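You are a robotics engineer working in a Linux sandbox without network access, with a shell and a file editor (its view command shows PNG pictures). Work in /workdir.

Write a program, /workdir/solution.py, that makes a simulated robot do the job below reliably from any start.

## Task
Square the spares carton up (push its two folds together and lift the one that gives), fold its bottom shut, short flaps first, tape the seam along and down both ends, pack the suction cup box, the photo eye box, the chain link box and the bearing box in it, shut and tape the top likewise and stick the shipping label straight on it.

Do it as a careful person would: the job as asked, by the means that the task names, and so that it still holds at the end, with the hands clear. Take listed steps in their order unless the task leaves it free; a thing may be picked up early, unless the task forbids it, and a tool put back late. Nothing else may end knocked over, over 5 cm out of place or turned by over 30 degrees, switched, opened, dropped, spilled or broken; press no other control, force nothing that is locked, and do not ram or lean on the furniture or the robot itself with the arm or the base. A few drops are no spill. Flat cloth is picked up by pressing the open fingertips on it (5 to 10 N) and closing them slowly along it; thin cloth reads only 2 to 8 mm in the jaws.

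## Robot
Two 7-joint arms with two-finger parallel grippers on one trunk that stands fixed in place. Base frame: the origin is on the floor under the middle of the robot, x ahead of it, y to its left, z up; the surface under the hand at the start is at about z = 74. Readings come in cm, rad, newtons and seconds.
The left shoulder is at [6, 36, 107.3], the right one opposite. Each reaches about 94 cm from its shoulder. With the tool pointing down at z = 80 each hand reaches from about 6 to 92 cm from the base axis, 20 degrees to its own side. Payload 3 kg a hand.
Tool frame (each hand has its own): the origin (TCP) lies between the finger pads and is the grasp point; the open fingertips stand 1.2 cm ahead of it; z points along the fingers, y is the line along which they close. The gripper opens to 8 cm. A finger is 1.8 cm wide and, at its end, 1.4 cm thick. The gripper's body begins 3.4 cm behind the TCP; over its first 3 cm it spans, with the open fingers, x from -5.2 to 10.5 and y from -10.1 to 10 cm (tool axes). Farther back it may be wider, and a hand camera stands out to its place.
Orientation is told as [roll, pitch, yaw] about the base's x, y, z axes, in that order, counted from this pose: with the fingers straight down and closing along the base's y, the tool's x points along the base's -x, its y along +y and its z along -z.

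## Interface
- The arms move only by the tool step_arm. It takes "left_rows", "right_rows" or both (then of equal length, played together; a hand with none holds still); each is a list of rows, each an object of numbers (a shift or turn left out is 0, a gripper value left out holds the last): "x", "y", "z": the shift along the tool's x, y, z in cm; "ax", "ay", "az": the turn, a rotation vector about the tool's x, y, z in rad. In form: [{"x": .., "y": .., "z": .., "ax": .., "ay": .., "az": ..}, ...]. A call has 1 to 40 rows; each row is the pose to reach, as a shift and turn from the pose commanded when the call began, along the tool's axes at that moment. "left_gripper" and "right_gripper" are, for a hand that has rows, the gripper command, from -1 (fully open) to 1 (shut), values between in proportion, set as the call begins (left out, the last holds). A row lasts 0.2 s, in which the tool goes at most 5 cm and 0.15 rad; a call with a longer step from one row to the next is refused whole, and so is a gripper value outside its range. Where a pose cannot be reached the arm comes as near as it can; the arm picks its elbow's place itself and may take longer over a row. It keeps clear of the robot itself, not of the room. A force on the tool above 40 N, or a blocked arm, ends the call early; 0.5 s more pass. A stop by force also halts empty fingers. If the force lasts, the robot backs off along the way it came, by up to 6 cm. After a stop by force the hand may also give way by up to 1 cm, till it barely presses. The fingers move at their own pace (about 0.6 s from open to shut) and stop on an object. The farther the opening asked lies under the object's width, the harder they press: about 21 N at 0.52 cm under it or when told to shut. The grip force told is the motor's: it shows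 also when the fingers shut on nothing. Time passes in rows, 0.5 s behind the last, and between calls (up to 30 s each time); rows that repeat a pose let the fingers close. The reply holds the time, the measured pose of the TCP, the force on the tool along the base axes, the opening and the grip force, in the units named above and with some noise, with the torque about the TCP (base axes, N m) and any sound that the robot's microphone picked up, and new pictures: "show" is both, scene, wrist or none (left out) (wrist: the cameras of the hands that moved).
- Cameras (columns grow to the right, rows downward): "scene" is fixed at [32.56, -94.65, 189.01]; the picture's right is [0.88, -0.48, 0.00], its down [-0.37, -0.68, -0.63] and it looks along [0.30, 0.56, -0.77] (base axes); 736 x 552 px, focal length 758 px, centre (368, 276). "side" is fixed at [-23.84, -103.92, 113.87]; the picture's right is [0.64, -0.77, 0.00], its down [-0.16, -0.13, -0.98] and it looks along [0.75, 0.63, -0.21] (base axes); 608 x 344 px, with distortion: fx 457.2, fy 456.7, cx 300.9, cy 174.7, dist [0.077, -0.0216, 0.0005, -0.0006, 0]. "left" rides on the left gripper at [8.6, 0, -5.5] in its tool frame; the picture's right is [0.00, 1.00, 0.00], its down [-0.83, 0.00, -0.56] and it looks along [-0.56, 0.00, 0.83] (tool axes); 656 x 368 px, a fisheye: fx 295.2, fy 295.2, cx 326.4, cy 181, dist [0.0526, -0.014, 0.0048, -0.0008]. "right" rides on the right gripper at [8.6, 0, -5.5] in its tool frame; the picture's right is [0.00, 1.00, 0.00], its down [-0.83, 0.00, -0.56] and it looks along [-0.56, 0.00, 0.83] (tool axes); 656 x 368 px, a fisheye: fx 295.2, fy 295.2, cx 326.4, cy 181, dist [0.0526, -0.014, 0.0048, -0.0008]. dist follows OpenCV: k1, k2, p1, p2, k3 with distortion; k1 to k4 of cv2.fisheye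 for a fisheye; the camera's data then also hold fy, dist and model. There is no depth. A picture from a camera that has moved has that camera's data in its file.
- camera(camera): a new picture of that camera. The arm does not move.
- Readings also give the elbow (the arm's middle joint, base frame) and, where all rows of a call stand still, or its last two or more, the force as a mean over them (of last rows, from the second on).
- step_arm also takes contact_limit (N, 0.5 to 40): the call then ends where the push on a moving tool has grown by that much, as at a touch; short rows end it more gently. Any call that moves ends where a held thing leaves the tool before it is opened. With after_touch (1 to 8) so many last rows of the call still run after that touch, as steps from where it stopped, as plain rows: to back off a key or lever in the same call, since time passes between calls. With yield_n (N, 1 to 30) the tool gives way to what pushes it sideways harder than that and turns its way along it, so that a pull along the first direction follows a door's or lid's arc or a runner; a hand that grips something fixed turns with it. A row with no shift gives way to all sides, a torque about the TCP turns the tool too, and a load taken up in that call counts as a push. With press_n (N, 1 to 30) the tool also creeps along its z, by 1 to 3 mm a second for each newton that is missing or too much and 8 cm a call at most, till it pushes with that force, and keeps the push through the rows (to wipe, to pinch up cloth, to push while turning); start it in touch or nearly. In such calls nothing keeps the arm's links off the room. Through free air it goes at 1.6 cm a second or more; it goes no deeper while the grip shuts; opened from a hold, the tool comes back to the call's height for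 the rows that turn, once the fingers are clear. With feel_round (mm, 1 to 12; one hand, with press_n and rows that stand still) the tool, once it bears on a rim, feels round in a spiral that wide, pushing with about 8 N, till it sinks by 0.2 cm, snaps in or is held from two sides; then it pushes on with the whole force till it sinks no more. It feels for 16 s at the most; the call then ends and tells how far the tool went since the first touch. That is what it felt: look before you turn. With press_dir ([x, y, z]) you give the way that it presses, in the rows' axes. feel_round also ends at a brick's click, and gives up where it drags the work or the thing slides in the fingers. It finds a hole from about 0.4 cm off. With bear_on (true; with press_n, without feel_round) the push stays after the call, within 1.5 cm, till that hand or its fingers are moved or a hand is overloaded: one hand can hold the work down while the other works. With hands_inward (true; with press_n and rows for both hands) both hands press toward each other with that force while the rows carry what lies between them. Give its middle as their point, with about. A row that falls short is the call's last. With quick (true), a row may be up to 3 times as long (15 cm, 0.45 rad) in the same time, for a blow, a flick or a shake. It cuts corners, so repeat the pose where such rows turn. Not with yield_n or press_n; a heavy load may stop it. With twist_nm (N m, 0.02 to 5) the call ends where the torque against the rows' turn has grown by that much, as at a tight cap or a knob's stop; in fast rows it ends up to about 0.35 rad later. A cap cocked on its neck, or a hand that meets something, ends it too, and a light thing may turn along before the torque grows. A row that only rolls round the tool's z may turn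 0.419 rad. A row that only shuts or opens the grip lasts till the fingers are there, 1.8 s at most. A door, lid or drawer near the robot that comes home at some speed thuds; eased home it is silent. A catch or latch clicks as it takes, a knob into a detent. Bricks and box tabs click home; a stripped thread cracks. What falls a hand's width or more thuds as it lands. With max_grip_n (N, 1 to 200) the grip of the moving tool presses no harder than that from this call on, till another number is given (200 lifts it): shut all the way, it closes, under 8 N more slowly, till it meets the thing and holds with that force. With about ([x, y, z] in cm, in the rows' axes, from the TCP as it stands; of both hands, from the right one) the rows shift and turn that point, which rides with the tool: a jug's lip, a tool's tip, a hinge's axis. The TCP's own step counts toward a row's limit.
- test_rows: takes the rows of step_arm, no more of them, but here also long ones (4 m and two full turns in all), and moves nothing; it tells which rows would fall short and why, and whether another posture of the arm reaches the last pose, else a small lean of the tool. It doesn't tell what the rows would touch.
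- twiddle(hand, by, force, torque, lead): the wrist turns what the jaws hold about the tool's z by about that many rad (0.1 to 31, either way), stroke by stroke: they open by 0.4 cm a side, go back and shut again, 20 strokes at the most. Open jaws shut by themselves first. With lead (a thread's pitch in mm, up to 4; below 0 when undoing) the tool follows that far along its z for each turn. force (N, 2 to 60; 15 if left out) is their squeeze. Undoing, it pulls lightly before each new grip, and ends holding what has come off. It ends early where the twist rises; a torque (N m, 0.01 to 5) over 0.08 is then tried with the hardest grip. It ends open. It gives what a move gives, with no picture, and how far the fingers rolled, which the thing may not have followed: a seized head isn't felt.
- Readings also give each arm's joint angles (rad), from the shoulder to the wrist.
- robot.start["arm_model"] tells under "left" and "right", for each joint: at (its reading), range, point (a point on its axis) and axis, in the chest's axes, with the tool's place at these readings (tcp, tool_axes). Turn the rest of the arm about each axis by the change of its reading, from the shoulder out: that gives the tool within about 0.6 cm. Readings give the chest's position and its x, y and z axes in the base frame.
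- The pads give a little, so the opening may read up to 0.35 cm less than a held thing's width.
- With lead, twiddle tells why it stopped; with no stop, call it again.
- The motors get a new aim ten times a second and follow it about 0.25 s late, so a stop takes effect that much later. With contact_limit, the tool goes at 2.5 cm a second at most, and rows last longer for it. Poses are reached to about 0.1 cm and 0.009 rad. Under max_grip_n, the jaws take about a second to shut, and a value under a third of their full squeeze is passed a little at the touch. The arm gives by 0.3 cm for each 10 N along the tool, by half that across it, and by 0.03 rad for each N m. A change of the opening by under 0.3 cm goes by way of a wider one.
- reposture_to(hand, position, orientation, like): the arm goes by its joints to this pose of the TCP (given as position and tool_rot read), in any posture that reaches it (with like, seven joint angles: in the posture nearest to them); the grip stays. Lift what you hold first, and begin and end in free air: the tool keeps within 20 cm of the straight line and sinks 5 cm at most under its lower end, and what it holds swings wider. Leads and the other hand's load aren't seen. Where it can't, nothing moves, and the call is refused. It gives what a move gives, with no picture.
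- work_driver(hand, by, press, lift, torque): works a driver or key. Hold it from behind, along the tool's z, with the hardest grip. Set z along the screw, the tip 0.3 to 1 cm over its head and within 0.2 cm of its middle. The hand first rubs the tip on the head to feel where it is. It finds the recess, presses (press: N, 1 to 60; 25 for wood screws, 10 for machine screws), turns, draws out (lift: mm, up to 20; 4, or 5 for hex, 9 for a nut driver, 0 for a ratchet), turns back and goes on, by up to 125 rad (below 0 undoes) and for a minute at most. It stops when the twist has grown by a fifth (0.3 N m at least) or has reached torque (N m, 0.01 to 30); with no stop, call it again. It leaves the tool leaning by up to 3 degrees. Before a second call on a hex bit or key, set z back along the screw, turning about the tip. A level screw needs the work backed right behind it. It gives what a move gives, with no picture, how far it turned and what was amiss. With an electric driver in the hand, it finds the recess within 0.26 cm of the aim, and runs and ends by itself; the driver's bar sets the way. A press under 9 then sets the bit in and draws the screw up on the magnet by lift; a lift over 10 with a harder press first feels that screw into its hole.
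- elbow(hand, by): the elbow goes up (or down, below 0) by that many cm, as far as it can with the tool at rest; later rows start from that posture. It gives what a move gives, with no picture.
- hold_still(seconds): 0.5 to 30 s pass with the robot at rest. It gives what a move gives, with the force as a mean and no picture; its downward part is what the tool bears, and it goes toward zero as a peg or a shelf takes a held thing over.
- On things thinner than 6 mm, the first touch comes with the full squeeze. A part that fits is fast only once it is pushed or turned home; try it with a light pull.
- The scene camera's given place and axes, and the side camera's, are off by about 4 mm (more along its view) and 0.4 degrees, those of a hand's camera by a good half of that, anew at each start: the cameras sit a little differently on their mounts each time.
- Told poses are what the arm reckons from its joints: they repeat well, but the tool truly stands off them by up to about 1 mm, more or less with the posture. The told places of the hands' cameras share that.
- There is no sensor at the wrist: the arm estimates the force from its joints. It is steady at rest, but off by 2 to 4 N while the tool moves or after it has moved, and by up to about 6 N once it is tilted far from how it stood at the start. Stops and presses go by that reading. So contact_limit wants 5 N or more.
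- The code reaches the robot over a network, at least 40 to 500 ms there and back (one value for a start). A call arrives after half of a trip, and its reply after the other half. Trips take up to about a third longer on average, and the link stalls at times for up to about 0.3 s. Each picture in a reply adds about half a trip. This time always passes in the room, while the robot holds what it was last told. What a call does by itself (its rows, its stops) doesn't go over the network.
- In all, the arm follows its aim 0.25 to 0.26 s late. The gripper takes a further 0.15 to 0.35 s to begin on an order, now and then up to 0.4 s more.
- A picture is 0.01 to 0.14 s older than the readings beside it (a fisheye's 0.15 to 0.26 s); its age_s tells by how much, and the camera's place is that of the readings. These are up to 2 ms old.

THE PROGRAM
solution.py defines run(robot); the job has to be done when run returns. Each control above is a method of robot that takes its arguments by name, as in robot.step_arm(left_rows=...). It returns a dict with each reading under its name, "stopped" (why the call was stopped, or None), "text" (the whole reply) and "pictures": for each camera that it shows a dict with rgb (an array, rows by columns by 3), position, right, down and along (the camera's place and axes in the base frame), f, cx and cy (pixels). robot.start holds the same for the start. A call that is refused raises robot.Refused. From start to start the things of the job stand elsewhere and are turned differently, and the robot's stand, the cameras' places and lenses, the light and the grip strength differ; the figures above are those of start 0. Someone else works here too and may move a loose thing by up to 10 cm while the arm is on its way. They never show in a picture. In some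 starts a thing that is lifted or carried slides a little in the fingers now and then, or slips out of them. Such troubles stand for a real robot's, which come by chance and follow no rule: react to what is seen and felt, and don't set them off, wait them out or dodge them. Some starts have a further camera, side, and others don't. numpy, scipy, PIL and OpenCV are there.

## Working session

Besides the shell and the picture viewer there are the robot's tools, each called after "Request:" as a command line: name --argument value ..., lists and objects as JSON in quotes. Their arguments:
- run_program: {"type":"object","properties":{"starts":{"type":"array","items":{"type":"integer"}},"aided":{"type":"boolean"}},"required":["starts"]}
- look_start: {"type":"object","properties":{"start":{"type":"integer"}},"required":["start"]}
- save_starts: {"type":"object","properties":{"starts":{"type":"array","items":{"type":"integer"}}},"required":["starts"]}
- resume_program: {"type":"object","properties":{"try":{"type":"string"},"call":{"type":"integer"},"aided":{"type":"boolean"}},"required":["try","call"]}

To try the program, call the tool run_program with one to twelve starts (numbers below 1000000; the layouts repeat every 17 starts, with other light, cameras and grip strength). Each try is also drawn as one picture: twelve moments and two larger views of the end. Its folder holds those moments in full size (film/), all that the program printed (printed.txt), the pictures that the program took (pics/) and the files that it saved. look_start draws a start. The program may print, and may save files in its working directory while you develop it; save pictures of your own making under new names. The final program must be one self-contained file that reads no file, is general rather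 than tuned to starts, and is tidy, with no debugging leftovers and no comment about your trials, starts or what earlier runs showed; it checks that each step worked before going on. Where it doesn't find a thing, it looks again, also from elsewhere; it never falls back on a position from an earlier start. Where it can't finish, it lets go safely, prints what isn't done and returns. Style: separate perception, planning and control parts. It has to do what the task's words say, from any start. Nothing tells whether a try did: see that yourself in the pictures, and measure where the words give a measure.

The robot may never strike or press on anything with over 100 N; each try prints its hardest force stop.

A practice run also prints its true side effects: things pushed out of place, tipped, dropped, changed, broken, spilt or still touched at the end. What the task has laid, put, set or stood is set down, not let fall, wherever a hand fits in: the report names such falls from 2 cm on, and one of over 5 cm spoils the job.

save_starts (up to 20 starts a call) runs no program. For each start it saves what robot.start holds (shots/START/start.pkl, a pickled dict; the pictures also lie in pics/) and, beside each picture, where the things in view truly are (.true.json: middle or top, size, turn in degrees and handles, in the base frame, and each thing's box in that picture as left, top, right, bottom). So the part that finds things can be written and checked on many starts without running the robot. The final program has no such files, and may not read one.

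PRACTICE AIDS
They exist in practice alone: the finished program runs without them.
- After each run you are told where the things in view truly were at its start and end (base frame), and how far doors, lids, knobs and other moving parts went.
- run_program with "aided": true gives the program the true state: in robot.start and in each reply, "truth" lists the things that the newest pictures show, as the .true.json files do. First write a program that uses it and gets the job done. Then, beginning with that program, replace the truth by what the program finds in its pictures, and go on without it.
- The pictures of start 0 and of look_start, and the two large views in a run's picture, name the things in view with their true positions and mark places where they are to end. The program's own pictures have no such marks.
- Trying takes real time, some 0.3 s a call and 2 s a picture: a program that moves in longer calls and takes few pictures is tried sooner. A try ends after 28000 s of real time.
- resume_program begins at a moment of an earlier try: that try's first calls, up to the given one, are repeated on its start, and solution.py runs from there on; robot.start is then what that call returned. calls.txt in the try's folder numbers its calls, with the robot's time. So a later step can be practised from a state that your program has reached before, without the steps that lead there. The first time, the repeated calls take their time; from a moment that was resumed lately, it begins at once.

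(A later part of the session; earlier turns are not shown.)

```bash
cd /workdir; cat src/7_places.py
```

```text
# ============================================= planning: where the work is done

def keyframes(routine):
    """Every few waypoints of a routine."""
    return [waypoint for step in routine for waypoint in step.waypoints[:-1:4] + step.waypoints[-1:]]


def path_of(hand, routine):
    return [waypoint.poses()[hand] for waypoint in keyframes(routine) if hand in waypoint.poses()]


def room_taken(waypoint):
    hands = [placed(hand_balls(WIDE_OPEN), pose) for pose in waypoint.poses().values()]
    return np.vstack(hands + ([balls_of(waypoint.load.blocks())] if waypoint.load is not None else []))


def choose_spot(world, wish, work, ahead=(-6, 2), aside=(-8, 8), turns=(0,), on_bench=7):
    """The spot nearest to the wish where the work has reach, room and the bench under it; else the best one."""
    fixtures = world.blocks(without=[world.carton, *world.boxes.values()])

    def margins(spot):
        yield (spot.pose.p[0] - world.bench.front - on_bench) / 2
        waypoints = keyframes(work(spot))
        for waypoint in waypoints[::-1]:
            yield min(4 * (reach(hand, pose) - 0.35) for hand, pose in waypoint.poses().items())
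            yield clearance(room_taken(waypoint), fixtures) - 1.5

    changes = itertools.product(np.arange(ahead[0], ahead[1] + 1, 1), np.arange(aside[0], aside[1] + 1, 2), turns)
    best, best_margin = None, -np.inf
    for change in sorted(changes, key=lambda change: norm(np.multiply(change, (1, 1, 0.3)))):
        spot, worst = wish.moved(*change), 0.0
        for margin in margins(spot):
            worst = min(worst, margin)
            if worst <= best_margin:
                break
        else:
            best, best_margin = spot, worst
        if best_margin > -0.1:
            break
    return best


FLARED = (0.0, 0.0, -76.0, 0.0)
FOLDED = (48.0, 85.0, 48.0, 85.0)


class Layout:
    """Where the carton stands for each part of the job, and the room that the job needs just over the bench."""

    def __init__(self, world):
        self.world, self.room = world, np.empty((0, 4))
        self.opening = self.reserve(Carton.lying(64, -27.5, 0), opening, ahead=(-5, 2), on_bench=4)
        self.drag_turn = max((1.0, 0.5), key=self.room_to_drag)
        self.add(dragging(world.carton, self.opening, self.drag_turn))
        opened = Carton.lying(*self.opening.pose.p[:2], 0, skew=26)
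        self.standing = self.reserve(Carton.on_flaps(67.5, -18, 30, skew=26), lambda spot: standing_up(opened, spot))
        self.folding = self.reserve(Carton.on_flaps(65, -14, 58), lambda spot: (
            carrying_by_flaps(self.standing, spot, overbend=137) + folding_short_flaps(spot) + folding_long_flaps(spot)))
        self.taping = self.reserve(Carton.on_flaps(66, -16, 30), lambda spot: (
            carrying_by_ends(self.folding, spot) + holding_shut(replace(spot, flaps=FOLDED))))
        self.turned = self.reserve(Carton.on_bottom(66, -15, 5), lambda spot: turning_over(replace(self.taping, flaps=SHUT), spot))
        self.packing = self.reserve(Carton.on_bottom(65, -7, 57, flaps=FLARED), self.work_at_packing, turns=(-10, 0, 10))
        self.aside = choose_spot(world, Carton.on_bottom(65, -25, 20), lambda spot: carrying_by_flaps(self.packing, spot))
        self.sealing = Carton.on_bottom(*self.taping.pose.p[:2], self.taping.pose.yaw)
        self.add(carrying_by_ends(replace(self.packing, flaps=FOLDED), self.sealing))
        hand = label_hand(world.feeder)
        self.labelling = choose_spot(world, Carton.on_bottom(64, -35, 10, flaps=SHUT), lambda spot: (
            carrying_by_ends(self.sealing, spot) + laying_label(hand, label_place(spot, hand)) + dabbing_label(label_place(spot))))

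    def work_at_packing(self, spot):
        upright = replace(spot, flaps=OPEN)
        reaching_in = [stroke(*(Waypoint(left=spot.pose @ at(slot.hand_at, 0, z, hanging(180, slot.lean))) for z in (0, 18)))
                       for slot in SLOTS.values()]
        return carrying_by_flaps(self.turned, upright) + flaring(upright) + reaching_in + folding_long_flaps(spot)

    def room_to_drag(self, turn_by):
        fixtures = self.world.blocks(without=[self.world.carton, *self.world.boxes.values()])
        way = dragging(self.world.carton, self.opening, turn_by)[3].waypoints
        return min(clearance(balls_of(waypoint.load.blocks()), fixtures) for waypoint in way)

    def reserve(self, wish, work, **freedom):
        spot = choose_spot(self.world, wish, work, **freedom)
        self.add(work(spot))
        return spot

    def add(self, routine):
        balls = np.vstack([room_taken(waypoint) for waypoint in keyframes(routine)])
        self.room = np.vstack([self.room, balls[balls[:, 2] - balls[:, 3] < BENCH_Z + 6]])


class Slot(NamedTuple):
    """The boxes go into the carton as two stacks between the short flaps, where the floor is even."""
    side: int           # 1 at the back wall, -1 at the front wall
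    length: float       # room across the seam
    hand_at: float      # place of the TCP across the seam
    lean: float


SLOTS = {SUCTION_CUPS: Slot(1, 9.2, -0.1, 10), PHOTO_EYE: Slot(1, 9.2, 0.3, 6),
         CHAIN_LINKS: Slot(-1, 5.3, -4.3, 17), BEARINGS: Slot(-1, 5.3, -4.3, 14)}
WIDEST_GRASP = 7.2
FAR_LIMIT = 90.0        # what stands behind the things of the job is not known


def sides_of(box):
    """Turns of the hand about a box, with the box's length and width as the hand then has it."""
    length, width = box.size[:2]
    turns = ((0, length, width), (180, length, width), (90, width, length), (270, width, length))
    return [turn for turn in turns if turn[2] <= WIDEST_GRASP]


def packing_grasps(box, slot):
    for turn, length, width in sides_of(box):
        if length <= slot.length:
            middle = slot.side * (HALF_WIDTH - length / 2)
            offset = np.clip(middle - slot.hand_at, 1.1 - length / 2, length / 2 - 1.1)
            yield LEFT, at(0, 0, box.size[2] / 2 - 0.1, rz(turn)) @ at(offset, 0, 0, hanging(0, slot.lean)), width


def shifting_grasps(box):
    for depth, lean, hand, (turn, length, width) in itertools.product((0.8, 0.1), (0, 20, -20, 45), HANDS, sides_of(box)):
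        for offset in (0, 1.4 - length / 2, length / 2 - 1.4):
            yield hand, at(0, 0, box.size[2] / 2 - depth, rz(turn)) @ at(offset, 0, 0, hanging(0, lean)), width


def palm_is_free(poses, thing, obstacles):
    """Whether the hand's body clears the bench, a thing, the other things and whatever stands behind them."""
    x, _, z, radius = (palm := np.vstack([placed(PALM, pose) for pose in poses])).T
    return ((x + radius - (z - BENCH_Z) / 4).max() < max(FAR_LIMIT, thing.pose.p[0] + 2) and (z - radius).min() > BENCH_Z + 0.8
            and clearance(palm, obstacles + thing.solids()) >= 0.9)


def usable_grasps(box, options, obstacles):
    """Those that are in reach and free, with how much room they leave, in the order of the options."""
    for hand, tool, width in options:
        pose = box.pose @ tool
        poses = [pose, pose.raised(3), pose @ at(z=-7), pose.raised(8), pose @ at(z=-12)]
        if palm_is_free(poses, box, obstacles):
            room, gap = max((min(clearance(placed(hand_balls(gap), pose), obstacles), (gap - width) / 2), gap)
                            for gap in np.minimum(width + np.array([1.0, 1.6, 2.6]), WIDE_OPEN))
            if room >= 0.4 and min(reach(hand, pose), reach(hand, pose.raised(11)), reach(hand, poses[-1])) >= 0.3:
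                yield room, Grasp(hand, tool, width, gap)


def packing_grasp(world, carton, spare, box):
    """The roomiest grasp with which the left hand can take a box to the carton, or None."""
    gone = [world.boxes.get(other) for other in SPARES[:SPARES.index(spare) + 1]]
    obstacles = world.blocks(without=[world.carton, *gone]) + carton.blocks()
    options = [option for option in packing_grasps(box, SLOTS[spare])
               if -172 < wrapped((box.pose @ option[1]).heading - carton.pose.yaw - 180) < 20]
    return max(usable_grasps(box, options, obstacles), key=lambda found: round(found[0], 1), default=(0, None))[1]


def well_placed(world, layout, spare, box, to_spare=0.0):
    """Whether a box is out of the way and can be packed from where it lies."""
    return (clearance(layout.room, box.blocks()) >= 1.0 + to_spare
            and packing_grasp(world, layout.packing, spare, replace(box, pose=box.pose.moved(to_spare, -to_spare))) is not None
            and packing_grasp(world, layout.packing, spare, box) is not None)


def is_free(world, spare, place, room):
    balls = balls_of(place.blocks())
    return world.bench.to_edge(balls).min() > 1 and clearance(balls, world.blocks(without=[world.boxes[spare]])) >= room


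def free_places(world, spare, y_range):
    """Places for a box, first those that are out of the way but not at the bench's edges."""
    def drawback(spot):
        x, y, turn = spot
        return abs(turn) / 90 - 0.3 * x - y + 5 * max(0, 6.5 - world.bench.to_edge(np.array(spot)))

    box = world.boxes[spare]
    turns = [turn for turn in wrapped(np.arange(0, 360, 90) - box.pose.yaw) if abs(turn) < 120]
    grid = itertools.product(np.arange(world.bench.front + 4, 84, 1.5), np.arange(*y_range, 1.5), turns)
    for x, y, turn in sorted(grid, key=drawback):
        place = box.over_bench(at(x, y, 0, rz(box.pose.yaw + turn)))
        if is_free(world, spare, place, 2.0):
            yield place


def shifting_plan(world, layout, spare):
    """A grasp and a better place for a box, or None. What only the right hand reaches is first brought near."""
    box = world.boxes[spare]
    obstacles = world.blocks(without=[box])
    grasps = [grasp for _, grasp in sorted(usable_grasps(box, shifting_grasps(box), obstacles),
                                           key=lambda found: -min(found[0], 0.8))]
    settled = [other for other in world.boxes if other != spare and well_placed(world, layout, other, world.boxes[other])]

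    def good(place):
        after = replace(world, boxes={**world.boxes, spare: place})
        return well_placed(after, layout, spare, place, 1.0) and all(well_placed(after, layout, other, after.boxes[other])
                                                                     for other in settled)

    def near(place):
        return any(usable_grasps(place, packing_grasps(place, SLOTS[spare]), obstacles))

    by_left = [grasp for grasp in grasps if grasp.hand == LEFT]
    places = filter(good, free_places(world, spare, (4, 32))) if by_left else filter(near, free_places(world, spare, (-10, 10)))
    for place in places if grasps else ():
        for grasp in (by_left or grasps)[:12]:
            tools = [box.pose.toward(place.pose, share).raised(8) @ grasp.tool for share in np.linspace(0, 1, 7)]
            if any(usable_grasps(place, [grasp[:3]], obstacles)) and best_posture(grasp.hand, tools)[1] > 0.1:
                return grasp, place
    return None


def arm_follows(hand, path, obstacles):
    if min(reach(hand, pose) for pose in path) < 0.15:
        return False
    posture, least_ease = best_posture(hand, path)
    return least_ease > 0.12 and all(clearance(forward(hand, nearest_posture(hand, pose, posture))[1], obstacles) > 0.5 for pose in path)


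def with_fingertips(work, thing, obstacles):
    """The routine work(hand, axes) for a hand that gets at a thing with as little lean as it can, or None."""
    leans = ((0, 0), (20, 0), (0, 15), (20, 15), (35, 0), (48, 0), (35, 25), (55, 15), (62, 30))
    for (outward, sideways), side, hand, azimuth in itertools.product(leans, (1, -1), HANDS, range(90, 450, 30)):
        x, y, _ = thing.pose.p - MIRROR[hand] @ SHOULDER
        routine = work(hand, rz(np.degrees(np.arctan2(y, x))) @ ry(-outward) @ rx(side * sideways) @ hanging(azimuth))
        path = path_of(hand, routine)
        if palm_is_free(path, thing, obstacles) and arm_follows(hand, path, obstacles):
            return routine
    return None


def sliding_plan(world, spare):
    """A routine that draws a box to where it can be grasped; None if there is none, or no need."""
    box = world.boxes[spare]
    obstacles = world.blocks(without=[box])
    room = min(0.8, clearance(balls_of(box.blocks()), obstacles) - 0.2)

    def graspable(place):
        return any(found[0] > 0.75 for found in usable_grasps(place, shifting_grasps(box), obstacles))

    def goals():
        for distance, heading in itertools.product((5, 8, 11, 14), (180, 150, 210, 120, 240, 90, 270, 45, 0, 315)):
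            way = [box.moved(*distance * share * rz(heading)[:2, 0]) for share in shares(distance / 2)]
            if all(is_free(world, spare, place, room) for place in way) and graspable(way[-2]):
                yield way[-1]

    at_full_stretch = {"gap": WIDE_OPEN, "lead": min(box.size[:2]) / 2 - 1.3}
    options = itertools.product(({}, at_full_stretch), () if graspable(box) else itertools.islice(goals(), 5))
    return next(filter(None, (with_fingertips(partial(sliding_box, box, goal, **how), box, obstacles) for how, goal in options)), None)


LIFTS = (2.0, 5.5, 9.5, 2 * LID + FLAP + 2)     # of a box over the bench, over other boxes, the feeder and the open carton


def carrying_route(world, spare, grasp, place, last_lifts=LIFTS):
    """Places through which a box gets over its goal: low, and far from the bench's edges and from other things."""
    box = world.boxes[spare]
    obstacles = world.blocks(without=[box])

    def risk(option):
        via, low, high = option
        corners = np.array([[*pose.p[:2], lift] for pose, lift in
                            zip((box.pose, box.pose, via, via, place.pose, place.pose), (0, low, low, high, high, 0))])
        points = np.linspace(corners[:-1], corners[1:], 8)
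        to_things = np.min([block.distances(points * (1, 1, 0) + (BENCH_Z + 1) * UP) for block in obstacles], 0)
        harm = points[..., 2] * (1 + np.interp(world.bench.to_edge(points), (3, 13), (9, 0)) + np.interp(to_things, (2, 6), (2, 0)))
        return harm.mean(0) @ norm(np.diff(corners, axis=0))

    def route(via, low, high):
        return [box.over_bench(start.toward(end, share), lift) for start, end, lift in ((box.pose, via, low), (via, place.pose, high))
                for share in (0, *shares(max(start.distance(end) / 3, start.angle(end) / 12)))]

    grid = itertools.product(np.arange(world.bench.front + 8, 84, 3.0), np.arange(-24, world.bench.left - 5, 3.0))
    vias = [box.pose] + [at(x, y, BENCH_Z, box.pose.R) for x, y in grid]
    options = [(via, low, high) for via, low, high in itertools.product(vias, LIFTS, last_lifts) if low <= high]
    for places in itertools.starmap(route, sorted(options, key=risk)):
        way = list(map(grasp.on, places))
        if all(clearance(room_taken(waypoint), obstacles) > 1.3 and reach(grasp.hand, waypoint.poses()[grasp.hand]) > 0.2 for waypoint in way):
            return places
    return route(drawn_in(grasp.hand, box.pose, np.clip(box.pose.p[0] - 66, 0, 15)), *LIFTS[2:])


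def descent_into(carton, packed, box, grasp, slot):
    """Places of a box on its way down into the carton: off the wall, at the wall, and as low as the hand goes."""
    axes = hanging(180, slot.lean) @ grasp.tool.R.T
    half = np.abs(axes) @ box.size / 2
    bounds = [(other.pose.p, np.abs(other.pose.R) @ other.size / 2) for other in packed]
    walls = replace(carton, pose=at()).blocks()
    obstacles = walls[:2] + walls[6:8] + [block for other in packed for block in other.blocks()]
    for side in (slot.side, -slot.side):
        across = side * (HALF_WIDTH - 0.1 - half[0])
        under = [middle[2] + size[2] for middle, size in bounds
                 if (np.abs(middle[:2] - (across, 0)) < size[:2] + half[:2] - 0.2).all()]
        rest = max([FLOOR] + under) + half[2]
        clear = [z for z in rest + np.arange(0.15, 4.0, 0.1)
                 if clearance(placed(PALM, at(across, 0, z, axes) @ grasp.tool), obstacles) > 0.15]
        if clear and rest + half[2] < SHORT_CREASE:
            over = max([clear[0]] + [middle[2] + size[2] + half[2] + 0.5 for middle, size in bounds])
            return [replace(box, pose=carton.pose @ at(x, 0, z, axes))
                    for x, z in ((across - 0.8 * side, over), (across, over), (across, clear[0]))]
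    raise Trouble("no room is left in the carton")


# ====================================================== planning: ways of the arms

REST = {LEFT: at(48, 42, 114, hanging(150)), RIGHT: at(54, -56, 110, hanging(200))}
BACKDROP = Block(at(FAR_LIMIT + 1, 0, BENCH_Z, ry(14)) @ at(20, 0, 20), (20, 100, 20))


def viewpoint(target, azimuth, distance, slant):
    """The tool whose camera sees the target above its fingers, from that side and slant."""
    axes = hanging(azimuth, 24 - slant)
    eye = target + distance * (rz(azimuth) @ ry(slant) @ UP)
    return Pose(eye - axes @ CAMERA.p, axes)


def reachable_view(hand, target, azimuth, distance, slant, obstacles):
    for turn, farther in itertools.product((0, 25, -25, 50, -50, 90, -90), (0, 10, 20)):
        for pose in (viewpoint(target, azimuth + turn, distance + farther, slant + more) for more in (0, 15)):
            if reach(hand, pose) > 0.35 and clearance(placed(hand_balls(WIDE_OPEN), pose), obstacles + [BACKDROP]) > 3:
                return pose
    return None


def distance_between(balls, others):
    return (norm(balls[:, None, :3] - others[:, :3]) - balls[:, 3:] - others[:, 3]).min()


def in_the_way(balls, routine):
    wrists = [[*pose.to_base((0, 0, -12)), 14] for waypoint in keyframes(routine) for pose in waypoint.poses().values()]
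    return distance_between(balls, np.array(wrists)) < 6


def arm_balls(hand, joints, carried):
    tool, links = forward(hand, joints)
    return np.vstack([links, placed(carried, tool)])


def start_postures(paths):
    """Postures for the hands at the starts of their paths, the easiest first."""
    shunned = []
    for _ in range(3):
        found = {hand: best_posture(hand, path, shunned)[0] for hand, path in paths.items()}
        if any(posture is None for posture in found.values()):
            return
        shunned += found.values()
        if len(found) < 2 or distance_between(*(arm_balls(hand, found[hand], hand_balls(WIDE_OPEN)) for hand in HANDS)) > 1:
            yield found


def joint_way(hand, start, goal, carried, obstacles, other_arm):
    """The shortest list of postures by which an arm gets to the goal without touching anything, or None."""
    def room(joints):
        balls = arm_balls(hand, joints, carried)
        return np.array([clearance(balls, [block]) for block in obstacles + [BACKDROP]] + [distance_between(balls, other_arm) - 2])

    def on_straight_way(share, up):
        tool, joints = forward(hand, start)[0].toward(forward(hand, goal)[0], share), mix(start, goal, share)
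        found = nearest_posture(hand, drawn_in(hand, tool.raised(up), up / 3), joints)
        return joints if found is None else found

    @cache
    def free(first, second):
        steps = shares(np.abs(stops[second] - stops[first]).max() / 0.05)
        return all((room(mix(stops[first], stops[second], share)) >= needed).all() for share in np.r_[steps[3::7], steps])

    needed = np.minimum(2.5, np.minimum(room(start), room(goal)) - 0.3)
    vias = [on_straight_way(share, up) for share in np.linspace(0, 1, 5) for up in (0, 9, 20)] + [best_posture(hand, [REST[hand]])[0]]
    vias += list(np.clip(np.random.default_rng(0).normal(on_straight_way(0.5, 15), 0.4, (60, 7)), JOINT_MIN + 0.3, JOINT_MAX - 0.3))
    stops = np.array([goal, start] + [via for via in vias if (room(via) >= needed).all()])
    tools = [forward(hand, joints)[0].p for joints in stops]
    lengths = cdist(stops, stops) + cdist(tools, tools) / 15 + 0.1
    while (toward_goal := dijkstra(lengths.T, indices=0, return_predecessors=True)[1])[1] >= 0:
        way = [1]
        while way[-1]:
            way.append(toward_goal[way[-1]])
        blocked = next((leg for leg in zip(way, way[1:]) if not free(*sorted(leg))), None)
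        if blocked is None:
            return stops[way]
        lengths[blocked] = np.inf
    return None


# ================================================ planning: what to do next

def is_at(thing, spot, within=3.0):
    return norm((thing.pose.p - spot.pose.p)[:2]) < within and thing.pose.angle(spot.pose) < 2.5 * within


def to_draw_near(carton, layout):
    """The next routine for the carton as it is, and the carton as it should then be; None when that is done."""
    if is_at(carton, layout.opening, 3.0 if carton.skew < 18 else 5.0):
        return None
    return dragging(carton, layout.opening, layout.drag_turn), layout.opening


def to_square(carton, layout):
    if carton.lies:
        if move := to_draw_near(carton, layout):
            return move
        if carton.skew < 18:
            return opening(carton), Carton.lying(*carton.pose.p[:2] + (0, 1.2), carton.pose.yaw, 26)
    if carton.lies or min(reach(hand, pose) for hand, pose in by_short_flaps(carton, 11).poses().items()) < 0.15:
        spot = replace(layout.standing, skew=carton.skew)
        return standing_up(carton, spot), spot
    if abs(carton.skew - 90) > 6:
        return carrying_by_flaps(carton, layout.folding, 137 if carton.skew < 90 else 70), layout.folding
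    return None


def to_shut(carton, folding, taping):
    back, left, front, right = carton.flaps
    if min(back, front) < 25:
        if max(carton.flaps) < 25 and not is_at(carton, folding):
            return carrying_by_flaps(carton, folding), folding
        if min(left, right) < 56:
            return folding_short_flaps(carton), replace(carton, flaps=(back, 68.0, front, 68.0))
        return folding_long_flaps(carton), replace(carton, flaps=FOLDED)
    return to_stand(carton, taping, 2.0)


def to_stand(carton, spot, within=4.0, carrying=carrying_by_ends):
    return None if is_at(carton, spot, within) else (carrying(carton, spot), replace(spot, flaps=carton.flaps))


def to_receive(carton, layout):
    if carton.flaps == SHUT:
        return to_stand(carton, layout.taping) or (turning_over(carton, layout.turned), layout.turned)
    if move := to_stand(carton, layout.packing, 2.0, partial(carrying_by_flaps, splay=20)):
        return move
    if carton.flaps[FRONT_FLAP] > -68:
        return flaring(carton), carton.with_flap(FRONT_FLAP, FLARED[FRONT_FLAP])
    return None


def ease_at_gun(world, routine):
    """Below zero where the hand would touch something or the arm cannot follow."""
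    path = path_of(RIGHT, routine)
    free = clearance(np.vstack([placed(hand_balls(5.2), pose) for pose in path]), world.obstacles(without=[world.gun]) + [BACKDROP]) > 0
    return best_posture(RIGHT, path)[1] + 0.1 if free else -np.inf


def is_ready(world):
    return (world.gun.hub_up or world.gun.stands) and ease_at_gun(world, taking_gun(world.gun)) > 0


def to_topple(gun, world):
    """Rather toward the side where the gun finds more room, and else so that its hub comes up."""
    def room(way):
        balls = balls_of(gun.toppled(way).blocks())
        return min(clearance(balls, obstacles + [BACKDROP]), balls[:, 0].mean() - world.bench.front - 5, -1)

    obstacles = world.blocks(without=[gun])
    first, second = sorted((-gun.pose.R[:, 2], gun.pose.R[:, 2]), key=lambda way: -room(way))
    return with_fingertips(partial(toppling_gun, gun, first), gun, obstacles) or with_fingertips(partial(toppling_gun, gun, second), gun, obstacles)


def to_lay_ready(gun, world):
    """What is too far off to be lifted is first drawn near."""
    place = Gun(at(world.bench.front + 10, -55, BENCH_Z + Gun.HEIGHT, rz(-30)))
    options = [relaying_gun(gun, place, facing, follow, laps)
               for laps, facing, follow in itertools.product((0, 1, -1), (1, -1), (0.9, 0.4, 0, -0.4))]
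    best = max(options, key=lambda routine: round(ease_at_gun(world, routine), 1))
    if ease_at_gun(world, best) > -0.1:
        return best
    roll = Box(at(*gun.pose.to_base(Gun.ROLL)), (7.0, 7.0, 2 * Gun.HEIGHT), TAPE)
    nearer = roll.moved(*9 * unit(place.pose.p - gun.pose.to_base(Gun.BUTT))[:2])
    return with_fingertips(partial(sliding_box, roll, nearer, push=15.0), roll, world.blocks(without=[gun]))


def to_get_gun(world):
    """The routine that takes the gun or, where it rests awkwardly, brings it nearer to being taken."""
    gun = world.gun
    routine = taking_gun(gun) if is_ready(world) else to_topple(gun, world) if gun.stands else to_lay_ready(gun, world)
    if routine is None:
        raise Trouble("the tape gun lies where it cannot be taken")
    return routine


def label_hand(label):
    return max(HANDS, key=lambda hand: min(0.4, *(reach(hand, pose) for pose in path_of(hand, taking_label(hand, label)))))
```

```bash
cd /workdir; cat src/0_head.py src/1_geometry.py src/3_arm.py
```

```text
"""Erects, packs, tapes and labels the spares carton.

Parts: geometry, models of the things, model of the arms, perception, planning,
control, and the job itself. Lengths are in cm, forces in N, joint angles in rad
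and all other angles in degrees.
"""
import itertools
from contextlib import contextmanager, suppress
from copy import copy
from dataclasses import dataclass, field, replace
from functools import cache, cached_property, lru_cache, partial
from typing import NamedTuple

import cv2
import numpy as np
from scipy.ndimage import map_coordinates
from scipy.optimize import least_squares
from scipy.sparse.csgraph import dijkstra
from scipy.spatial import cKDTree
from scipy.spatial.distance import cdist
from scipy.spatial.transform import Rotation

LEFT, RIGHT = HANDS = ("left", "right")
OTHER = {LEFT: RIGHT, RIGHT: LEFT}


class Trouble(Exception):
    """A step did not come out as it should."""


# ==================================================================== geometry

UP = np.array([0.0, 0.0, 1.0])


def sin(angle):
    return np.sin(np.radians(angle))


def cos(angle):
    return np.cos(np.radians(angle))


def rx(angle):
    c, s = cos(angle), sin(angle)
    return np.array([[1, 0, 0], [0, c, -s], [0, s, c]])


def ry(angle):
    c, s = cos(angle), sin(angle)
    return np.array([[c, 0, s], [0, 1, 0], [-s, 0, c]])


def rz(angle):
    c, s = cos(angle), sin(angle)
    return np.array([[c, -s, 0], [s, c, 0], [0, 0, 1]])


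def norm(vectors):
    return np.linalg.norm(vectors, axis=-1)


def unit(vectors):
    return vectors / (norm(vectors)[..., None] + 1e-12)


def mix(start, end, share):
    return start + (end - start) * share


def wrapped(angle, period=360):
    return (angle + period / 2) % period - period / 2


def shares(count):
    """Equal shares of a way, without its start."""
    count = max(1, int(np.ceil(count)))
    return np.arange(1, count + 1) / count


class Pose(NamedTuple):
    p: np.ndarray
    R: np.ndarray

    def __matmul__(self, other):
        return Pose(self.p + self.R @ other.p, self.R @ other.R)

    def inverse(self):
        return Pose(-self.p @ self.R, self.R.T)

    def to_base(self, points):
        return self.p + np.asarray(points) @ self.R.T

    def to_local(self, points):
        return (np.asarray(points) - self.p) @ self.R

    def moved(self, x=0.0, y=0.0, yaw=0.0):
        """Shifted along the base's axes and turned about its own upright."""
        return Pose(self.p + (x, y, 0), rz(yaw) @ self.R)

    def raised(self, height):
        return Pose(self.p + height * UP, self.R)

    def toward(self, other, share):
        turn = Rotation.from_matrix(self.R.T @ other.R).as_rotvec()
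        return Pose(mix(self.p, other.p, share), self.R @ Rotation.from_rotvec(turn * share).as_matrix())

    def distance(self, other):
        return norm(other.p - self.p)

    def angle(self, other):
        return np.degrees(np.arccos(np.clip((np.sum(self.R * other.R) - 1) / 2, -1, 1)))

    @property
    def yaw(self):
        return np.degrees(np.arctan2(-self.R[0, 1], self.R[1, 1]))

    @property
    def heading(self):
        """Azimuth of its x."""
        return np.degrees(np.arctan2(self.R[1, 0], self.R[0, 0]))


def at(x=0.0, y=0.0, z=0.0, axes=None):
    return Pose(np.array([x, y, z], float), np.eye(3) if axes is None else axes)


class Block(NamedTuple):
    """A cuboid: the pose of its middle and its half sizes."""
    pose: Pose
    half: tuple

    def distances(self, points):
        """Distance of each point from the surface, below zero inside."""
        beyond = np.abs(self.pose.to_local(points)) - self.half
        return norm(np.maximum(beyond, 0)) + np.minimum(beyond.max(-1), 0)

    def crossed(self, eye, points):
        """Whether the lines from the eye to the points pass through the inside."""
        start, inner = self.pose.to_local(eye), np.subtract(self.half, 0.015)
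        rays = self.pose.to_local(points) - start + 1e-9
        lows, highs = (-inner - start) / rays, (inner - start) / rays
        return np.minimum(lows, highs).max(-1).clip(min=0) < np.maximum(lows, highs).min(-1).clip(max=1)

    def edges(self):
        return self.pose.to_base(cuboid_edges(tuple(self.half)))

    def balls(self, spacing=2.5):
        """The surface as a cloud of balls (x, y, z, radius) without size."""
        axes = [np.linspace(-1, 1, 2 + int(2 * half / spacing)) for half in self.half]
        grid = np.array(list(itertools.product(*axes)))
        points = self.pose.to_base(grid[np.abs(grid).max(1) == 1] * self.half)
        return np.c_[points, np.zeros(len(points))]


def pieces_of(line):
    """A line through some points as its pieces, each a start and an end."""
    return np.stack([line[:-1], line[1:]], 1)


@cache
def cuboid_edges(half):
    corners = {tuple(corner * (np.array(half) > 0.1)) for corner in np.array(list(itertools.product((-1, 1), repeat=3))) * half}
    pairs = [pair for pair in np.array(list(itertools.combinations(sorted(corners), 2))) if (pair[0] != pair[1]).sum() == 1]
    return np.vstack([pieces_of(np.linspace(start, end, 1 + round(norm(end - start) / 1.1))) for start, end in pairs])


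def circle(middle, radius):
    angles = np.linspace(0, 360, max(13, round(7 * radius)))
    return pieces_of(middle + radius * np.c_[cos(angles), sin(angles), 0 * angles])


def ball_row(start, end, radius, count):
    return np.c_[np.linspace(start, end, count), np.full(count, radius)]


def balls_of(blocks):
    return np.vstack([block.balls() for block in blocks])


def placed(balls, pose):
    return np.c_[pose.to_base(balls[:, :3]), balls[:, 3]]


def clearance(balls, blocks):
    return min(((block.distances(balls[:, :3]) - balls[:, 3]).min() for block in blocks), default=np.inf)


# =========================================================== model of the arms

SHOULDER = np.array([6.0, -36.0, 107.3])    # of the right arm; the left is its mirror image
MIRROR = {LEFT: np.diag([1.0, -1.0, 1.0]), RIGHT: np.eye(3)}
UPPER_ARM, ELBOW_CRANK, FOREARM, WRIST_CRANK, HAND_LENGTH = 31.6, 8.25, 38.4, 8.8, 20.7
JOINT_MIN = np.array([-2.862, -1.728, -2.862, 0.467, -2.862, -0.576, -3.648])
JOINT_MAX = np.array([2.862, 1.728, 2.862, 3.037, 2.862, 3.124, 2.077])

WIDE_OPEN = 8.0
FINGER = 1.4                # thickness
TIP = 1.2                   # fingertips, ahead of the TCP
TIP_SIDE = 0.9              # half a finger's width
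CAMERA = at(8.6, 0, -5.5, np.array([[0, -0.828, -0.561], [1, 0, 0], [0, -0.561, 0.828]]))
PALM = np.vstack([
    *(ball_row((x, -9.6, z), (x, 9.6, z), 0.8, 11) for x in (-1.3, 1.3) for z in (-4.1, -7.1, -10.1)),
    ball_row((-3.6, 0, -5.9), (-3.6, 0, -6.5), 2.0, 2),
    ball_row((3, 0, -10), (8, 0, -8), 1.0, 3),
    *(ball_row((x, -0.75, z), (x, 0.75, z), 0.6, 2) for x in (8.2, 10.7) for z in (-5.3, -7.8)),
    ball_row((0, -5.5, -13), (0, 5.5, -13), 3.6, 5),
    ball_row((0, 0, -16), (0, 0, -24), 5.3, 3),
])


def hanging(azimuth, lean=0.0):
    """Axes of a tool that points down, its camera toward azimuth and its fingers leaning that way."""
    return rz(azimuth) @ ry(-lean) @ rx(180)


def drawn_in(hand, pose, by):
    """The pose brought level toward the hand's shoulder."""
    return Pose(pose.p + by * unit((MIRROR[hand] @ SHOULDER - pose.p) * (1, 1, 0)), pose.R)


def hand_balls(gap):
    side = (gap + FINGER) / 2
    return np.vstack([PALM, *(ball_row((x, y, 0.55), (x, y, -2.8), 0.72, 4) for x in (-0.3, 0.3) for y in (-side, side))])


def forward(hand, joints):
    """Pose of the TCP and a cloud of balls for the links."""
    angles = np.degrees(joints)
    axes = rz(angles[0]) @ ry(angles[1]) @ rz(angles[2])
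    upper = SHOULDER + UPPER_ARM * axes[:, 2]
    elbow = upper + ELBOW_CRANK * axes[:, 0]
    axes = axes @ ry(angles[3])
    fore = elbow - ELBOW_CRANK * axes[:, 0]
    wrist = fore + FOREARM * axes[:, 2]
    axes, mirror = axes @ rz(angles[4]) @ ry(angles[5]), MIRROR[hand]
    tcp = wrist - WRIST_CRANK * axes[:, 0] + HAND_LENGTH * axes[:, 2]
    bracket = wrist + 7.8 * axes[:, 1]
    links = np.vstack([ball_row(SHOULDER, upper, 7.0, 4), ball_row(elbow, wrist, 6.8, 8),
                       ball_row(bracket, mix(bracket, fore, 0.3), 5.2, 3)])
    return Pose(mirror @ tcp, mirror @ axes @ rz(angles[6]) @ mirror), placed(links, at(axes=mirror))


def solutions(hand, pose, q7):
    """For a column of angles of the last joint, the four postures that reach a pose; not a number where there is none."""
    mirror = MIRROR[hand]
    x, y, z = (mirror @ pose.R @ mirror).T
    crank = np.cos(q7) * x - np.sin(q7) * y
    wrist = mirror @ pose.p - HAND_LENGTH * z + WRIST_CRANK * crank - SHOULDER
    upper, fore = np.hypot(UPPER_ARM, ELBOW_CRANK), np.hypot(FOREARM, ELBOW_CRANK)

    def dot(a, b):
        return (a * b).sum(-1, keepdims=True)

    found = []
    with np.errstate(invalid="ignore"):
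        q4 = JOINT_MIN[3] + np.arccos((dot(wrist, wrist) - upper ** 2 - fore ** 2) / (2 * upper * fore))
        across = ELBOW_CRANK * (np.cos(q4) - 1) - UPPER_ARM * np.sin(q4)
        along = ELBOW_CRANK * np.sin(q4) + UPPER_ARM * np.cos(q4) + FOREARM
        ahead, aside = dot(wrist, z), -dot(wrist, crank)
        for branch in (1, -1):
            q6 = np.arctan2(aside, ahead) + branch * np.arccos(along / np.hypot(ahead, aside))
            q6 = (q6 + 1.8) % (2 * np.pi) - 1.8
            z5, x5 = np.cos(q6) * z - np.sin(q6) * crank, np.sin(q6) * z + np.cos(q6) * crank
            x4 = (wrist - along * z5) / across
            q5 = np.arctan2(dot(x5, np.cross(z5, x4)), dot(x5, x4))
            z3, x3 = np.cos(q4) * z5 - np.sin(q4) * x4, np.sin(q4) * z5 + np.cos(q4) * x4
            for side in (1, -1):
                q1, q2 = np.arctan2(side * z3[:, 1:2], side * z3[:, :1]), side * np.arccos(z3[:, 2:])
                y2 = np.hstack([-np.sin(q1), np.cos(q1), 0 * q1])
                x2 = np.hstack([np.cos(q1) * np.cos(q2), np.sin(q1) * np.cos(q2), -np.sin(q2)])
                found.append(np.hstack([q1, q2, np.arctan2(dot(x3, y2), dot(x3, x2)), q4, q5, q6, q7]))
    return np.array(found)


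def postures(hand, pose, passes=2):
    """The joint angles that reach a pose; each pass spreads them more evenly."""
    last = np.linspace(JOINT_MIN[6], JOINT_MAX[6], 120)
    for _ in range(passes):
        steps = norm(np.diff(np.nan_to_num(solutions(hand, pose, last[:, None])), axis=1)).max(0)
        way = np.r_[0, np.cumsum(steps.clip(max=1))]
        last = np.interp(np.linspace(0, way[-1], 260), way, last)
    found = np.vstack(solutions(hand, pose, last[:, None]))
    return found[joint_room(found) > 0.02]


def joint_room(joints):
    return np.minimum(joints - JOINT_MIN, JOINT_MAX - joints).min(-1)


def ease(joints):
    """High for a posture well inside the joints' ranges with the elbow up."""
    q1, q2, q3 = joints[..., 0], joints[..., 1], joints[..., 2]
    inward = np.maximum(np.sin(q1) * np.sin(q2) - 0.4, 0)
    return np.minimum(joint_room(joints), 0.6) - 0.12 * np.abs(q3) - 0.02 * np.abs(q1) - 0.4 * inward


def reach(hand, pose):
    """How far inside their ranges the joints can be at a pose."""
    return joint_room(postures(hand, pose, passes=0)).max(initial=-1.0)


def nearest_posture(hand, pose, joints):
    options = postures(hand, pose)
    return options[norm(options - joints).argmin()] if len(options) else None


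def best_posture(hand, path, shunned=()):
    """The posture at the start of a path from which the arm follows it most easily, and its ease."""
    starts = postures(hand, path[0])[::2]
    starts = starts[np.argsort(-ease(starts))[:60]]
    joints, worst = starts, ease(starts)
    for pose in (start.toward(end, share) for start, end in zip(path, path[1:])
                 for share in shares(max(start.distance(end) / 8, start.angle(end) / 12))):
        options = postures(hand, pose)
        if not len(options) or not len(joints):
            return None, -np.inf
        steps = cdist(joints, options)
        joints = options[(steps ** 2 + np.maximum(0.45 - joint_room(options), 0) ** 2).argmin(1)]
        worst = np.where(steps.min(1) > 0.9, -np.inf, np.minimum(worst, ease(joints)))
    if not len(starts) or worst.max() == -np.inf:
        return None, -np.inf
    best = (worst + 0.2 * ease(starts) - sum(0.3 * (norm(starts - other) < 0.7) for other in shunned)).argmax()
    return starts[best], worst[best]
```

```bash
cd /workdir; cat src/2_things.py; cat dev/x_drop.py; cat src/mk.sh
```

```text
# ======================================================== models of the things

BENCH_Z = 74.0

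BOARD = 0.17                # half the thickness of the board
HALF_LENGTH, HALF_WIDTH = 11.0, 7.5
FLAP, HALF_TAPE = 7.5, 2.4
LONG_CREASE, SHORT_CREASE = 5.07, 4.65
LID = LONG_CREASE + BOARD   # shut top or bottom, from the carton's middle
FLOOR = BOARD - LONG_CREASE
END = HALF_LENGTH + 2 * BOARD
BACK_FLAP, LEFT_FLAP, FRONT_FLAP, RIGHT_FLAP = range(4)
OPEN, SHUT = (0.0,) * 4, (90.0,) * 4


class Paint(NamedTuple):
    """Ranges of hue, of saturation and of brightness as a share of a picture's usual one."""
    hue: tuple = (-180, 360)
    saturation: tuple = (-1, 2)
    brightness: tuple = (0.1, 99)


BLUE, YELLOW = Paint((200, 250), (0.3, 2)), Paint((36, 62), (0.52, 2))
GREEN, RED = Paint((85, 175), (0.2, 2)), Paint((-18, 14), (0.33, 2))
TAPE, CARD = Paint((20, 38), (0.57, 2)), Paint((20, 48), (0.2, 0.56), (1.1, 99))
WHITE, BLACK = Paint(saturation=(-1, 0.2), brightness=(1.3, 99)), Paint(saturation=(-1, 0.3), brightness=(-1, 1.15))


@dataclass(frozen=True)
class Thing:
    pose: Pose

    def moved(self, x=0.0, y=0.0, yaw=0.0, up=0.0):
        return replace(self, pose=self.pose.moved(x, y, yaw).raised(up))

    def slid(self, pivot, x=0.0, y=0.0, turn=0.0):
        """Shifted along a pivot's x and y and turned about its z."""
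        return replace(self, pose=pivot @ at(x, y, 0, rz(turn)) @ pivot.inverse() @ self.pose)

    def blocks(self):
        """The room that it takes."""
        raise NotImplementedError

    def solids(self):
        """What cannot be seen through."""
        return self.blocks()

    def outline(self):
        """Pieces of the edges that show in a picture."""
        return np.vstack([block.edges() for block in self.blocks()])

    def paintwork(self):
        """Points of the surface, by their paint."""
        return {}


@dataclass(frozen=True)
class Carton(Thing):
    """Its x runs across the seam, y along it and z toward the flaps that are worked on."""
    skew: float = 90.0      # angle between the walls
    flaps: tuple = OPEN
    under: float = 0.0      # angle of the four flaps at the other end

    @staticmethod
    def lying(x, y, yaw, skew=2.0):
        return Carton(at(x, y, BENCH_Z + 2 * BOARD + HALF_WIDTH * sin(skew), rz(yaw) @ ry(-90)), skew)

    @staticmethod
    def on_flaps(x, y, yaw, **state):
        return Carton(at(x, y, BENCH_Z + LONG_CREASE + FLAP, rz(yaw)), **state)

    @staticmethod
    def on_bottom(x, y, yaw, **state):
        return Carton(at(x, y, BENCH_Z + LID, rz(yaw)), under=90.0, **state)

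    @property
    def lies(self):
        return self.pose.R[2, 2] < 0.5

    def with_flap(self, which, angle):
        return replace(self, flaps=tuple(angle if i == which else old for i, old in enumerate(self.flaps)))

    def with_skew(self, skew):
        skew = np.clip(skew, 2, 150)
        return replace(self, skew=skew).moved(up=self.lies * HALF_WIDTH * (sin(skew) - sin(self.skew)))

    def toward(self, other, share):
        return replace(self, pose=self.pose.toward(other.pose, share), skew=mix(self.skew, other.skew, share))

    def wall(self, which):
        """Middle of a wall, x outward."""
        if which in (BACK_FLAP, FRONT_FLAP):
            local = at(BOARD + HALF_WIDTH * sin(self.skew), -HALF_WIDTH * cos(self.skew))
        else:
            local = at(0, HALF_LENGTH, 0, rz(self.skew)) @ at(BOARD)
        return self.pose @ at(axes=rz(180 * (which // 2))) @ local

    def flap(self, which, angle=None):
        """Middle of a flap's crease, x out of its outer face and z toward its edge."""
        angle = self.flaps[which] if angle is None else angle
        return self.wall(which) @ at(0, 0, SHORT_CREASE if which % 2 else LONG_CREASE, ry(-angle))

    def blocks(self):
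        blocks = []
        for which, angle in enumerate(self.flaps):
            wall = self.wall(which)
            half, crease = (HALF_WIDTH, SHORT_CREASE) if which % 2 else (HALF_LENGTH, LONG_CREASE)
            blocks.append(Block(wall, (BOARD, half, crease)))
            for end, fold in ((1, angle), (-1, self.under)):
                flap = wall @ at(0, 0, end * crease, ry(-end * fold)) @ at(0, 0, end * FLAP / 2)
                blocks.append(Block(flap, (BOARD, half - 0.1, FLAP / 2)))
        return blocks

    def tape_lines(self, aside):
        """Points beside the middle of the tape: on the right end, along the seam and on the left end."""
        lines = (((-END, LID - 3.6), (-END, LID - 1), 4), ((-10.4, LID), (10.4, LID), 20), ((END, LID - 1), (END, LID - 3.6), 4))
        return [self.pose.to_base(np.linspace((aside, *start), (aside, *end), count)) for start, end, count in lines]

    def outline(self):
        """Flaps stay shut only under tape."""
        tape = [pieces_of(line) for aside in (-HALF_TAPE, HALF_TAPE) if self.flaps == SHUT for line in self.tape_lines(aside)]
        return np.vstack([super().outline(), *tape])


@dataclass(frozen=True)
class Box(Thing):
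    size: tuple
    paint: Paint

    def blocks(self):
        return [Block(self.pose, np.array(self.size) / 2)]

    def frame(self, inset):
        length, width, height = np.array(self.size) / 2
        return Block(self.pose @ at(z=height), (length - inset, width - inset, 0)).edges()

    def outline(self):
        """The largest face bears a pale panel."""
        return np.vstack([super().outline()] + [self.frame(0.45)] * (self.size[2] == min(self.size)))

    def paintwork(self):
        sides = [self.frame(0).mean(1) - share * self.size[2] * self.pose.R[:, 2] for share in (0.2, 0.8)]
        return {self.paint: np.vstack([self.frame(0.2).mean(1), *sides])}

    def over_bench(self, pose, lift=0.0):
        """Level, at the place and the turn of a pose."""
        return replace(self, pose=at(*pose.p[:2], BENCH_Z + lift + self.size[2] / 2, rz(pose.yaw)))

    def turned_like(self, other):
        """The same box, told by those of its axes that are nearest to another's."""
        quarters = int(round((other.pose.yaw - self.pose.yaw) / 90))
        length, width, height = self.size
        return replace(self.moved(yaw=90 * quarters), size=(width, length, height) if quarters % 2 else self.size)


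class Spare(NamedTuple):
    name: str
    size: tuple
    paint: Paint


SPARES = SUCTION_CUPS, PHOTO_EYE, CHAIN_LINKS, BEARINGS = (
    Spare("suction cup box", (8.5, 4.8, 3.6), BLUE),
    Spare("photo eye box", (9.0, 4.4, 3.0), YELLOW),
    Spare("chain link box", (7.0, 4.5, 2.6), GREEN),
    Spare("bearing box", (5.2, 5.0, 3.4), RED),
)


@dataclass(frozen=True)
class Gun(Thing):
    """Its x runs from the handle to the head and z along the roll's axis."""
    HEIGHT, GRIP_WIDTH = 2.9, 2.3
    HANDLE = Block(at(-8.8, -1.75), (6.45, 1.0, 1.4))
    ROLL, ROLL_RADIUS, HUB_RADIUS = np.array([3.6, 0.87, 0.0]), 5.4, 3.75
    ROLLER, ROLLER_RADIUS = np.array([14.15, -5.05, 0.0]), 1.2
    BUTT = np.array([-13.3, -1.75, 0.0])
    STRAND = np.linspace((8.6, -2.0, 0), (13.0, -5.7, 0), 6)
    WAYS_TO_REST = ((HEIGHT, rx(0)), (HEIGHT, rx(180)),      # height of the roll's middle, and the axes
                    (5.4, ry(47) @ rx(-90)), (5.4, ry(-21) @ rx(-90)), (5.9, ry(-6) @ rx(90)))

    @property
    def hub_up(self):
        return self.pose.R[2, 2] > 0.5

    @property
    def stands(self):
        return abs(self.pose.R[2, 2]) < 0.5

    def toppled(self, way):
        x, y, _ = self.pose.to_base(self.ROLL) + self.HEIGHT * way
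        edge = at(x, y, BENCH_Z, np.c_[way, np.cross(UP, way), UP])
        return Gun(edge @ at(axes=ry(90)) @ edge.inverse() @ self.pose)

    def parts(self, *parts):
        return [Block(self.pose @ part.pose, part.half) for part in (self.HANDLE, *parts)]

    def blocks(self):
        return self.parts(Block(at(*self.ROLL), (5.0, 5.0, 2.7)), Block(at(11.5, -3.7), (3.8, 2.5, 2.7)))

    def solids(self):
        return self.parts(Block(at(*self.ROLLER), (0.85, 0.85, HALF_TAPE)),
                          *(Block(at(*self.ROLL, rz(turn)), (4.85, 2.0, HALF_TAPE)) for turn in range(0, 180, 45)))

    def outline(self):
        tape = np.vstack([circle(self.ROLL, self.ROLL_RADIUS), circle(self.ROLLER, self.ROLLER_RADIUS), pieces_of(self.STRAND)])
        side = HALF_TAPE * UP
        return self.pose.to_base(np.vstack([tape + side, tape - side, circle(self.ROLL + side, self.HUB_RADIUS), self.HANDLE.edges()]))

    def paintwork(self):
        def rings(*rings):
            return np.vstack([circle(self.ROLL + height * UP, radius)[:, 0] for radius, height in rings])

        red = np.vstack([self.HANDLE.balls(1.1)[::3, :3], rings((2.8, HALF_TAPE))])
        tape = rings((4.5, HALF_TAPE), (self.ROLL_RADIUS, 1.0), (self.ROLL_RADIUS, -1.0))
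        return {RED: self.pose.to_base(red), TAPE: self.pose.to_base(tape)}


@dataclass(frozen=True)
class Label(Thing):
    """Its x runs from the end that stands out of the feeder to the other."""
    HALF = (5.7, 3.8, 0.02)

    def blocks(self):
        return [Block(self.pose, self.HALF)]

    def paintwork(self):
        return {WHITE: Block(self.pose @ at(z=0.03), (5.2, 3.3, 0)).edges().mean(1)}


@dataclass(frozen=True)
class Feeder(Thing):
    """Told by the pose of the label that it offers."""
    HEIGHT = 7.5

    def blocks(self):
        return [Block(self.pose @ at(3.0, 0, -3.85), (5.4, 5.9, 3.65)), *Label(self.pose).blocks()]

    def paintwork(self):
        beside = np.vstack([np.linspace((-1.5, y, 0), (7.5, y, 0), 10) for y in (-4.9, 4.9)])
        return {**Label(self.pose).paintwork(), BLACK: self.pose.to_base(beside)}


class Bench(NamedTuple):
    front: float
    left: float

    def block(self):
        return Block(at(self.front + 50, self.left - 100, BENCH_Z - 5), (50, 100, 5))

    def to_edge(self, points):
        return np.minimum(points[..., 0] - self.front, self.left - points[..., 1])

    def well_over(self, pose):
        return pose.moved(max(0, self.front + 14 - pose.p[0]), min(0, self.left - 14 - pose.p[1]))

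    def grid(self, height):
        x, y = np.mgrid[self.front:self.front + 50:0.5, self.left - 140:self.left:0.5]
        return np.dstack([x, y, np.full(x.shape, BENCH_Z + height)])


@dataclass
class World:
    """Where the things were seen last."""
    bench: Bench
    carton: Carton = None
    gun: Gun = None
    feeder: Feeder = None
    boxes: dict = field(default_factory=dict)       # on the bench, by Spare
    packed: dict = field(default_factory=dict)      # in the carton's frame, by Spare

    def things(self, without=()):
        things = [self.carton, self.gun, self.feeder, *self.boxes.values()]
        return [thing for thing in things if not any(thing is other for other in (None, *without))]

    def blocks(self, without=()):
        return [block for thing in self.things(without) for block in thing.blocks()]

    def solids(self, without=()):
        return [block for thing in self.things(without) for block in thing.solids()]

    def outline(self):
        return np.vstack([thing.outline() for thing in self.things()])

    def obstacles(self, without=()):
        return [self.bench.block()] + self.blocks(without)
DROP=[-1]
def _drop(A):
    DROP[0]=-1; g=A.pose(RIGHT)@GUN_GRIP.inverse(); print(f'[{ROBOT.clock:.0f}] GUN let go at',g.to_base(Gun.ROLL).round(),g.R[2].round(1))
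    A.play(stroke(Waypoint(right=A.aims[RIGHT]),gap=3.2,dwell=0.6)); raise Trouble('let go')
def _hook(name):
    fn=getattr(Arms,name)
    def call(self,*a):
        if DROP[0]>=0 and self.loads[RIGHT] is not None and (name=='feel' or a[0]==RIGHT):
            if DROP[0]==0 or name=='feel': _drop(self)
            DROP[0]-=1
        return fn(self,*a)
    setattr(Arms,name,call)
_hook('reposture'); _hook('feel'); _tgg=to_get_gun
def to_get_gun(w):
    g=w.gun; s=f'[{ROBOT.clock:.0f}] GUN {g.pose.to_base(Gun.ROLL)[:2].round()} h{g.pose.heading:.0f} a{np.argmax([R[2]@g.pose.R[2] for _,R in Gun.WAYS_TO_REST])}'
    try: r=_tgg(w); s+=' '+{5:'take' if is_ready(w) else 'slide',4:'topple',9:'relay'}[len(r)]; return r
    finally: print(s)
_note1=Job.note
Job.note=lambda self,t: str(t)=='let go' or _note1(self,t)
_run_tape=Job.run_tape; AFTER=[-1]
def _rt(self,*a):
    _run_tape(self,*a); DROP[0],AFTER[0]=AFTER[0],-1
Job.run_tape=_rt
def experiment(job):
    global STEP
    rng=np.random.default_rng(int(abs(job.arms.pose(LEFT).p.prod())*100))
    for STEP in range(4): job.steps()[STEP][1]()
    STEP=4
    for k in (9,rng.integers(2,6),9):
        DROP[0]=k; job.take_gun()
        with job.attempt(): job.use_gun()
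        job.return_gun(); job.look_at_carton(replace(job.world.carton,flaps=FOLDED))
        job.work(lambda c: to_shut(c,job.layout.folding,job.layout.taping))
        if ROBOT.clock>1100: break
    AFTER[0]=rng.choice([2,3,3,4]); job.steps()[4][1](); job.tidy_gun(); print('DONE')
#!/bin/bash
# mk.sh [out] [dev files appended]
cd /workdir; out=${1:-solution.py}; shift
cat src/[0-9]*.py "$@" > $out
```

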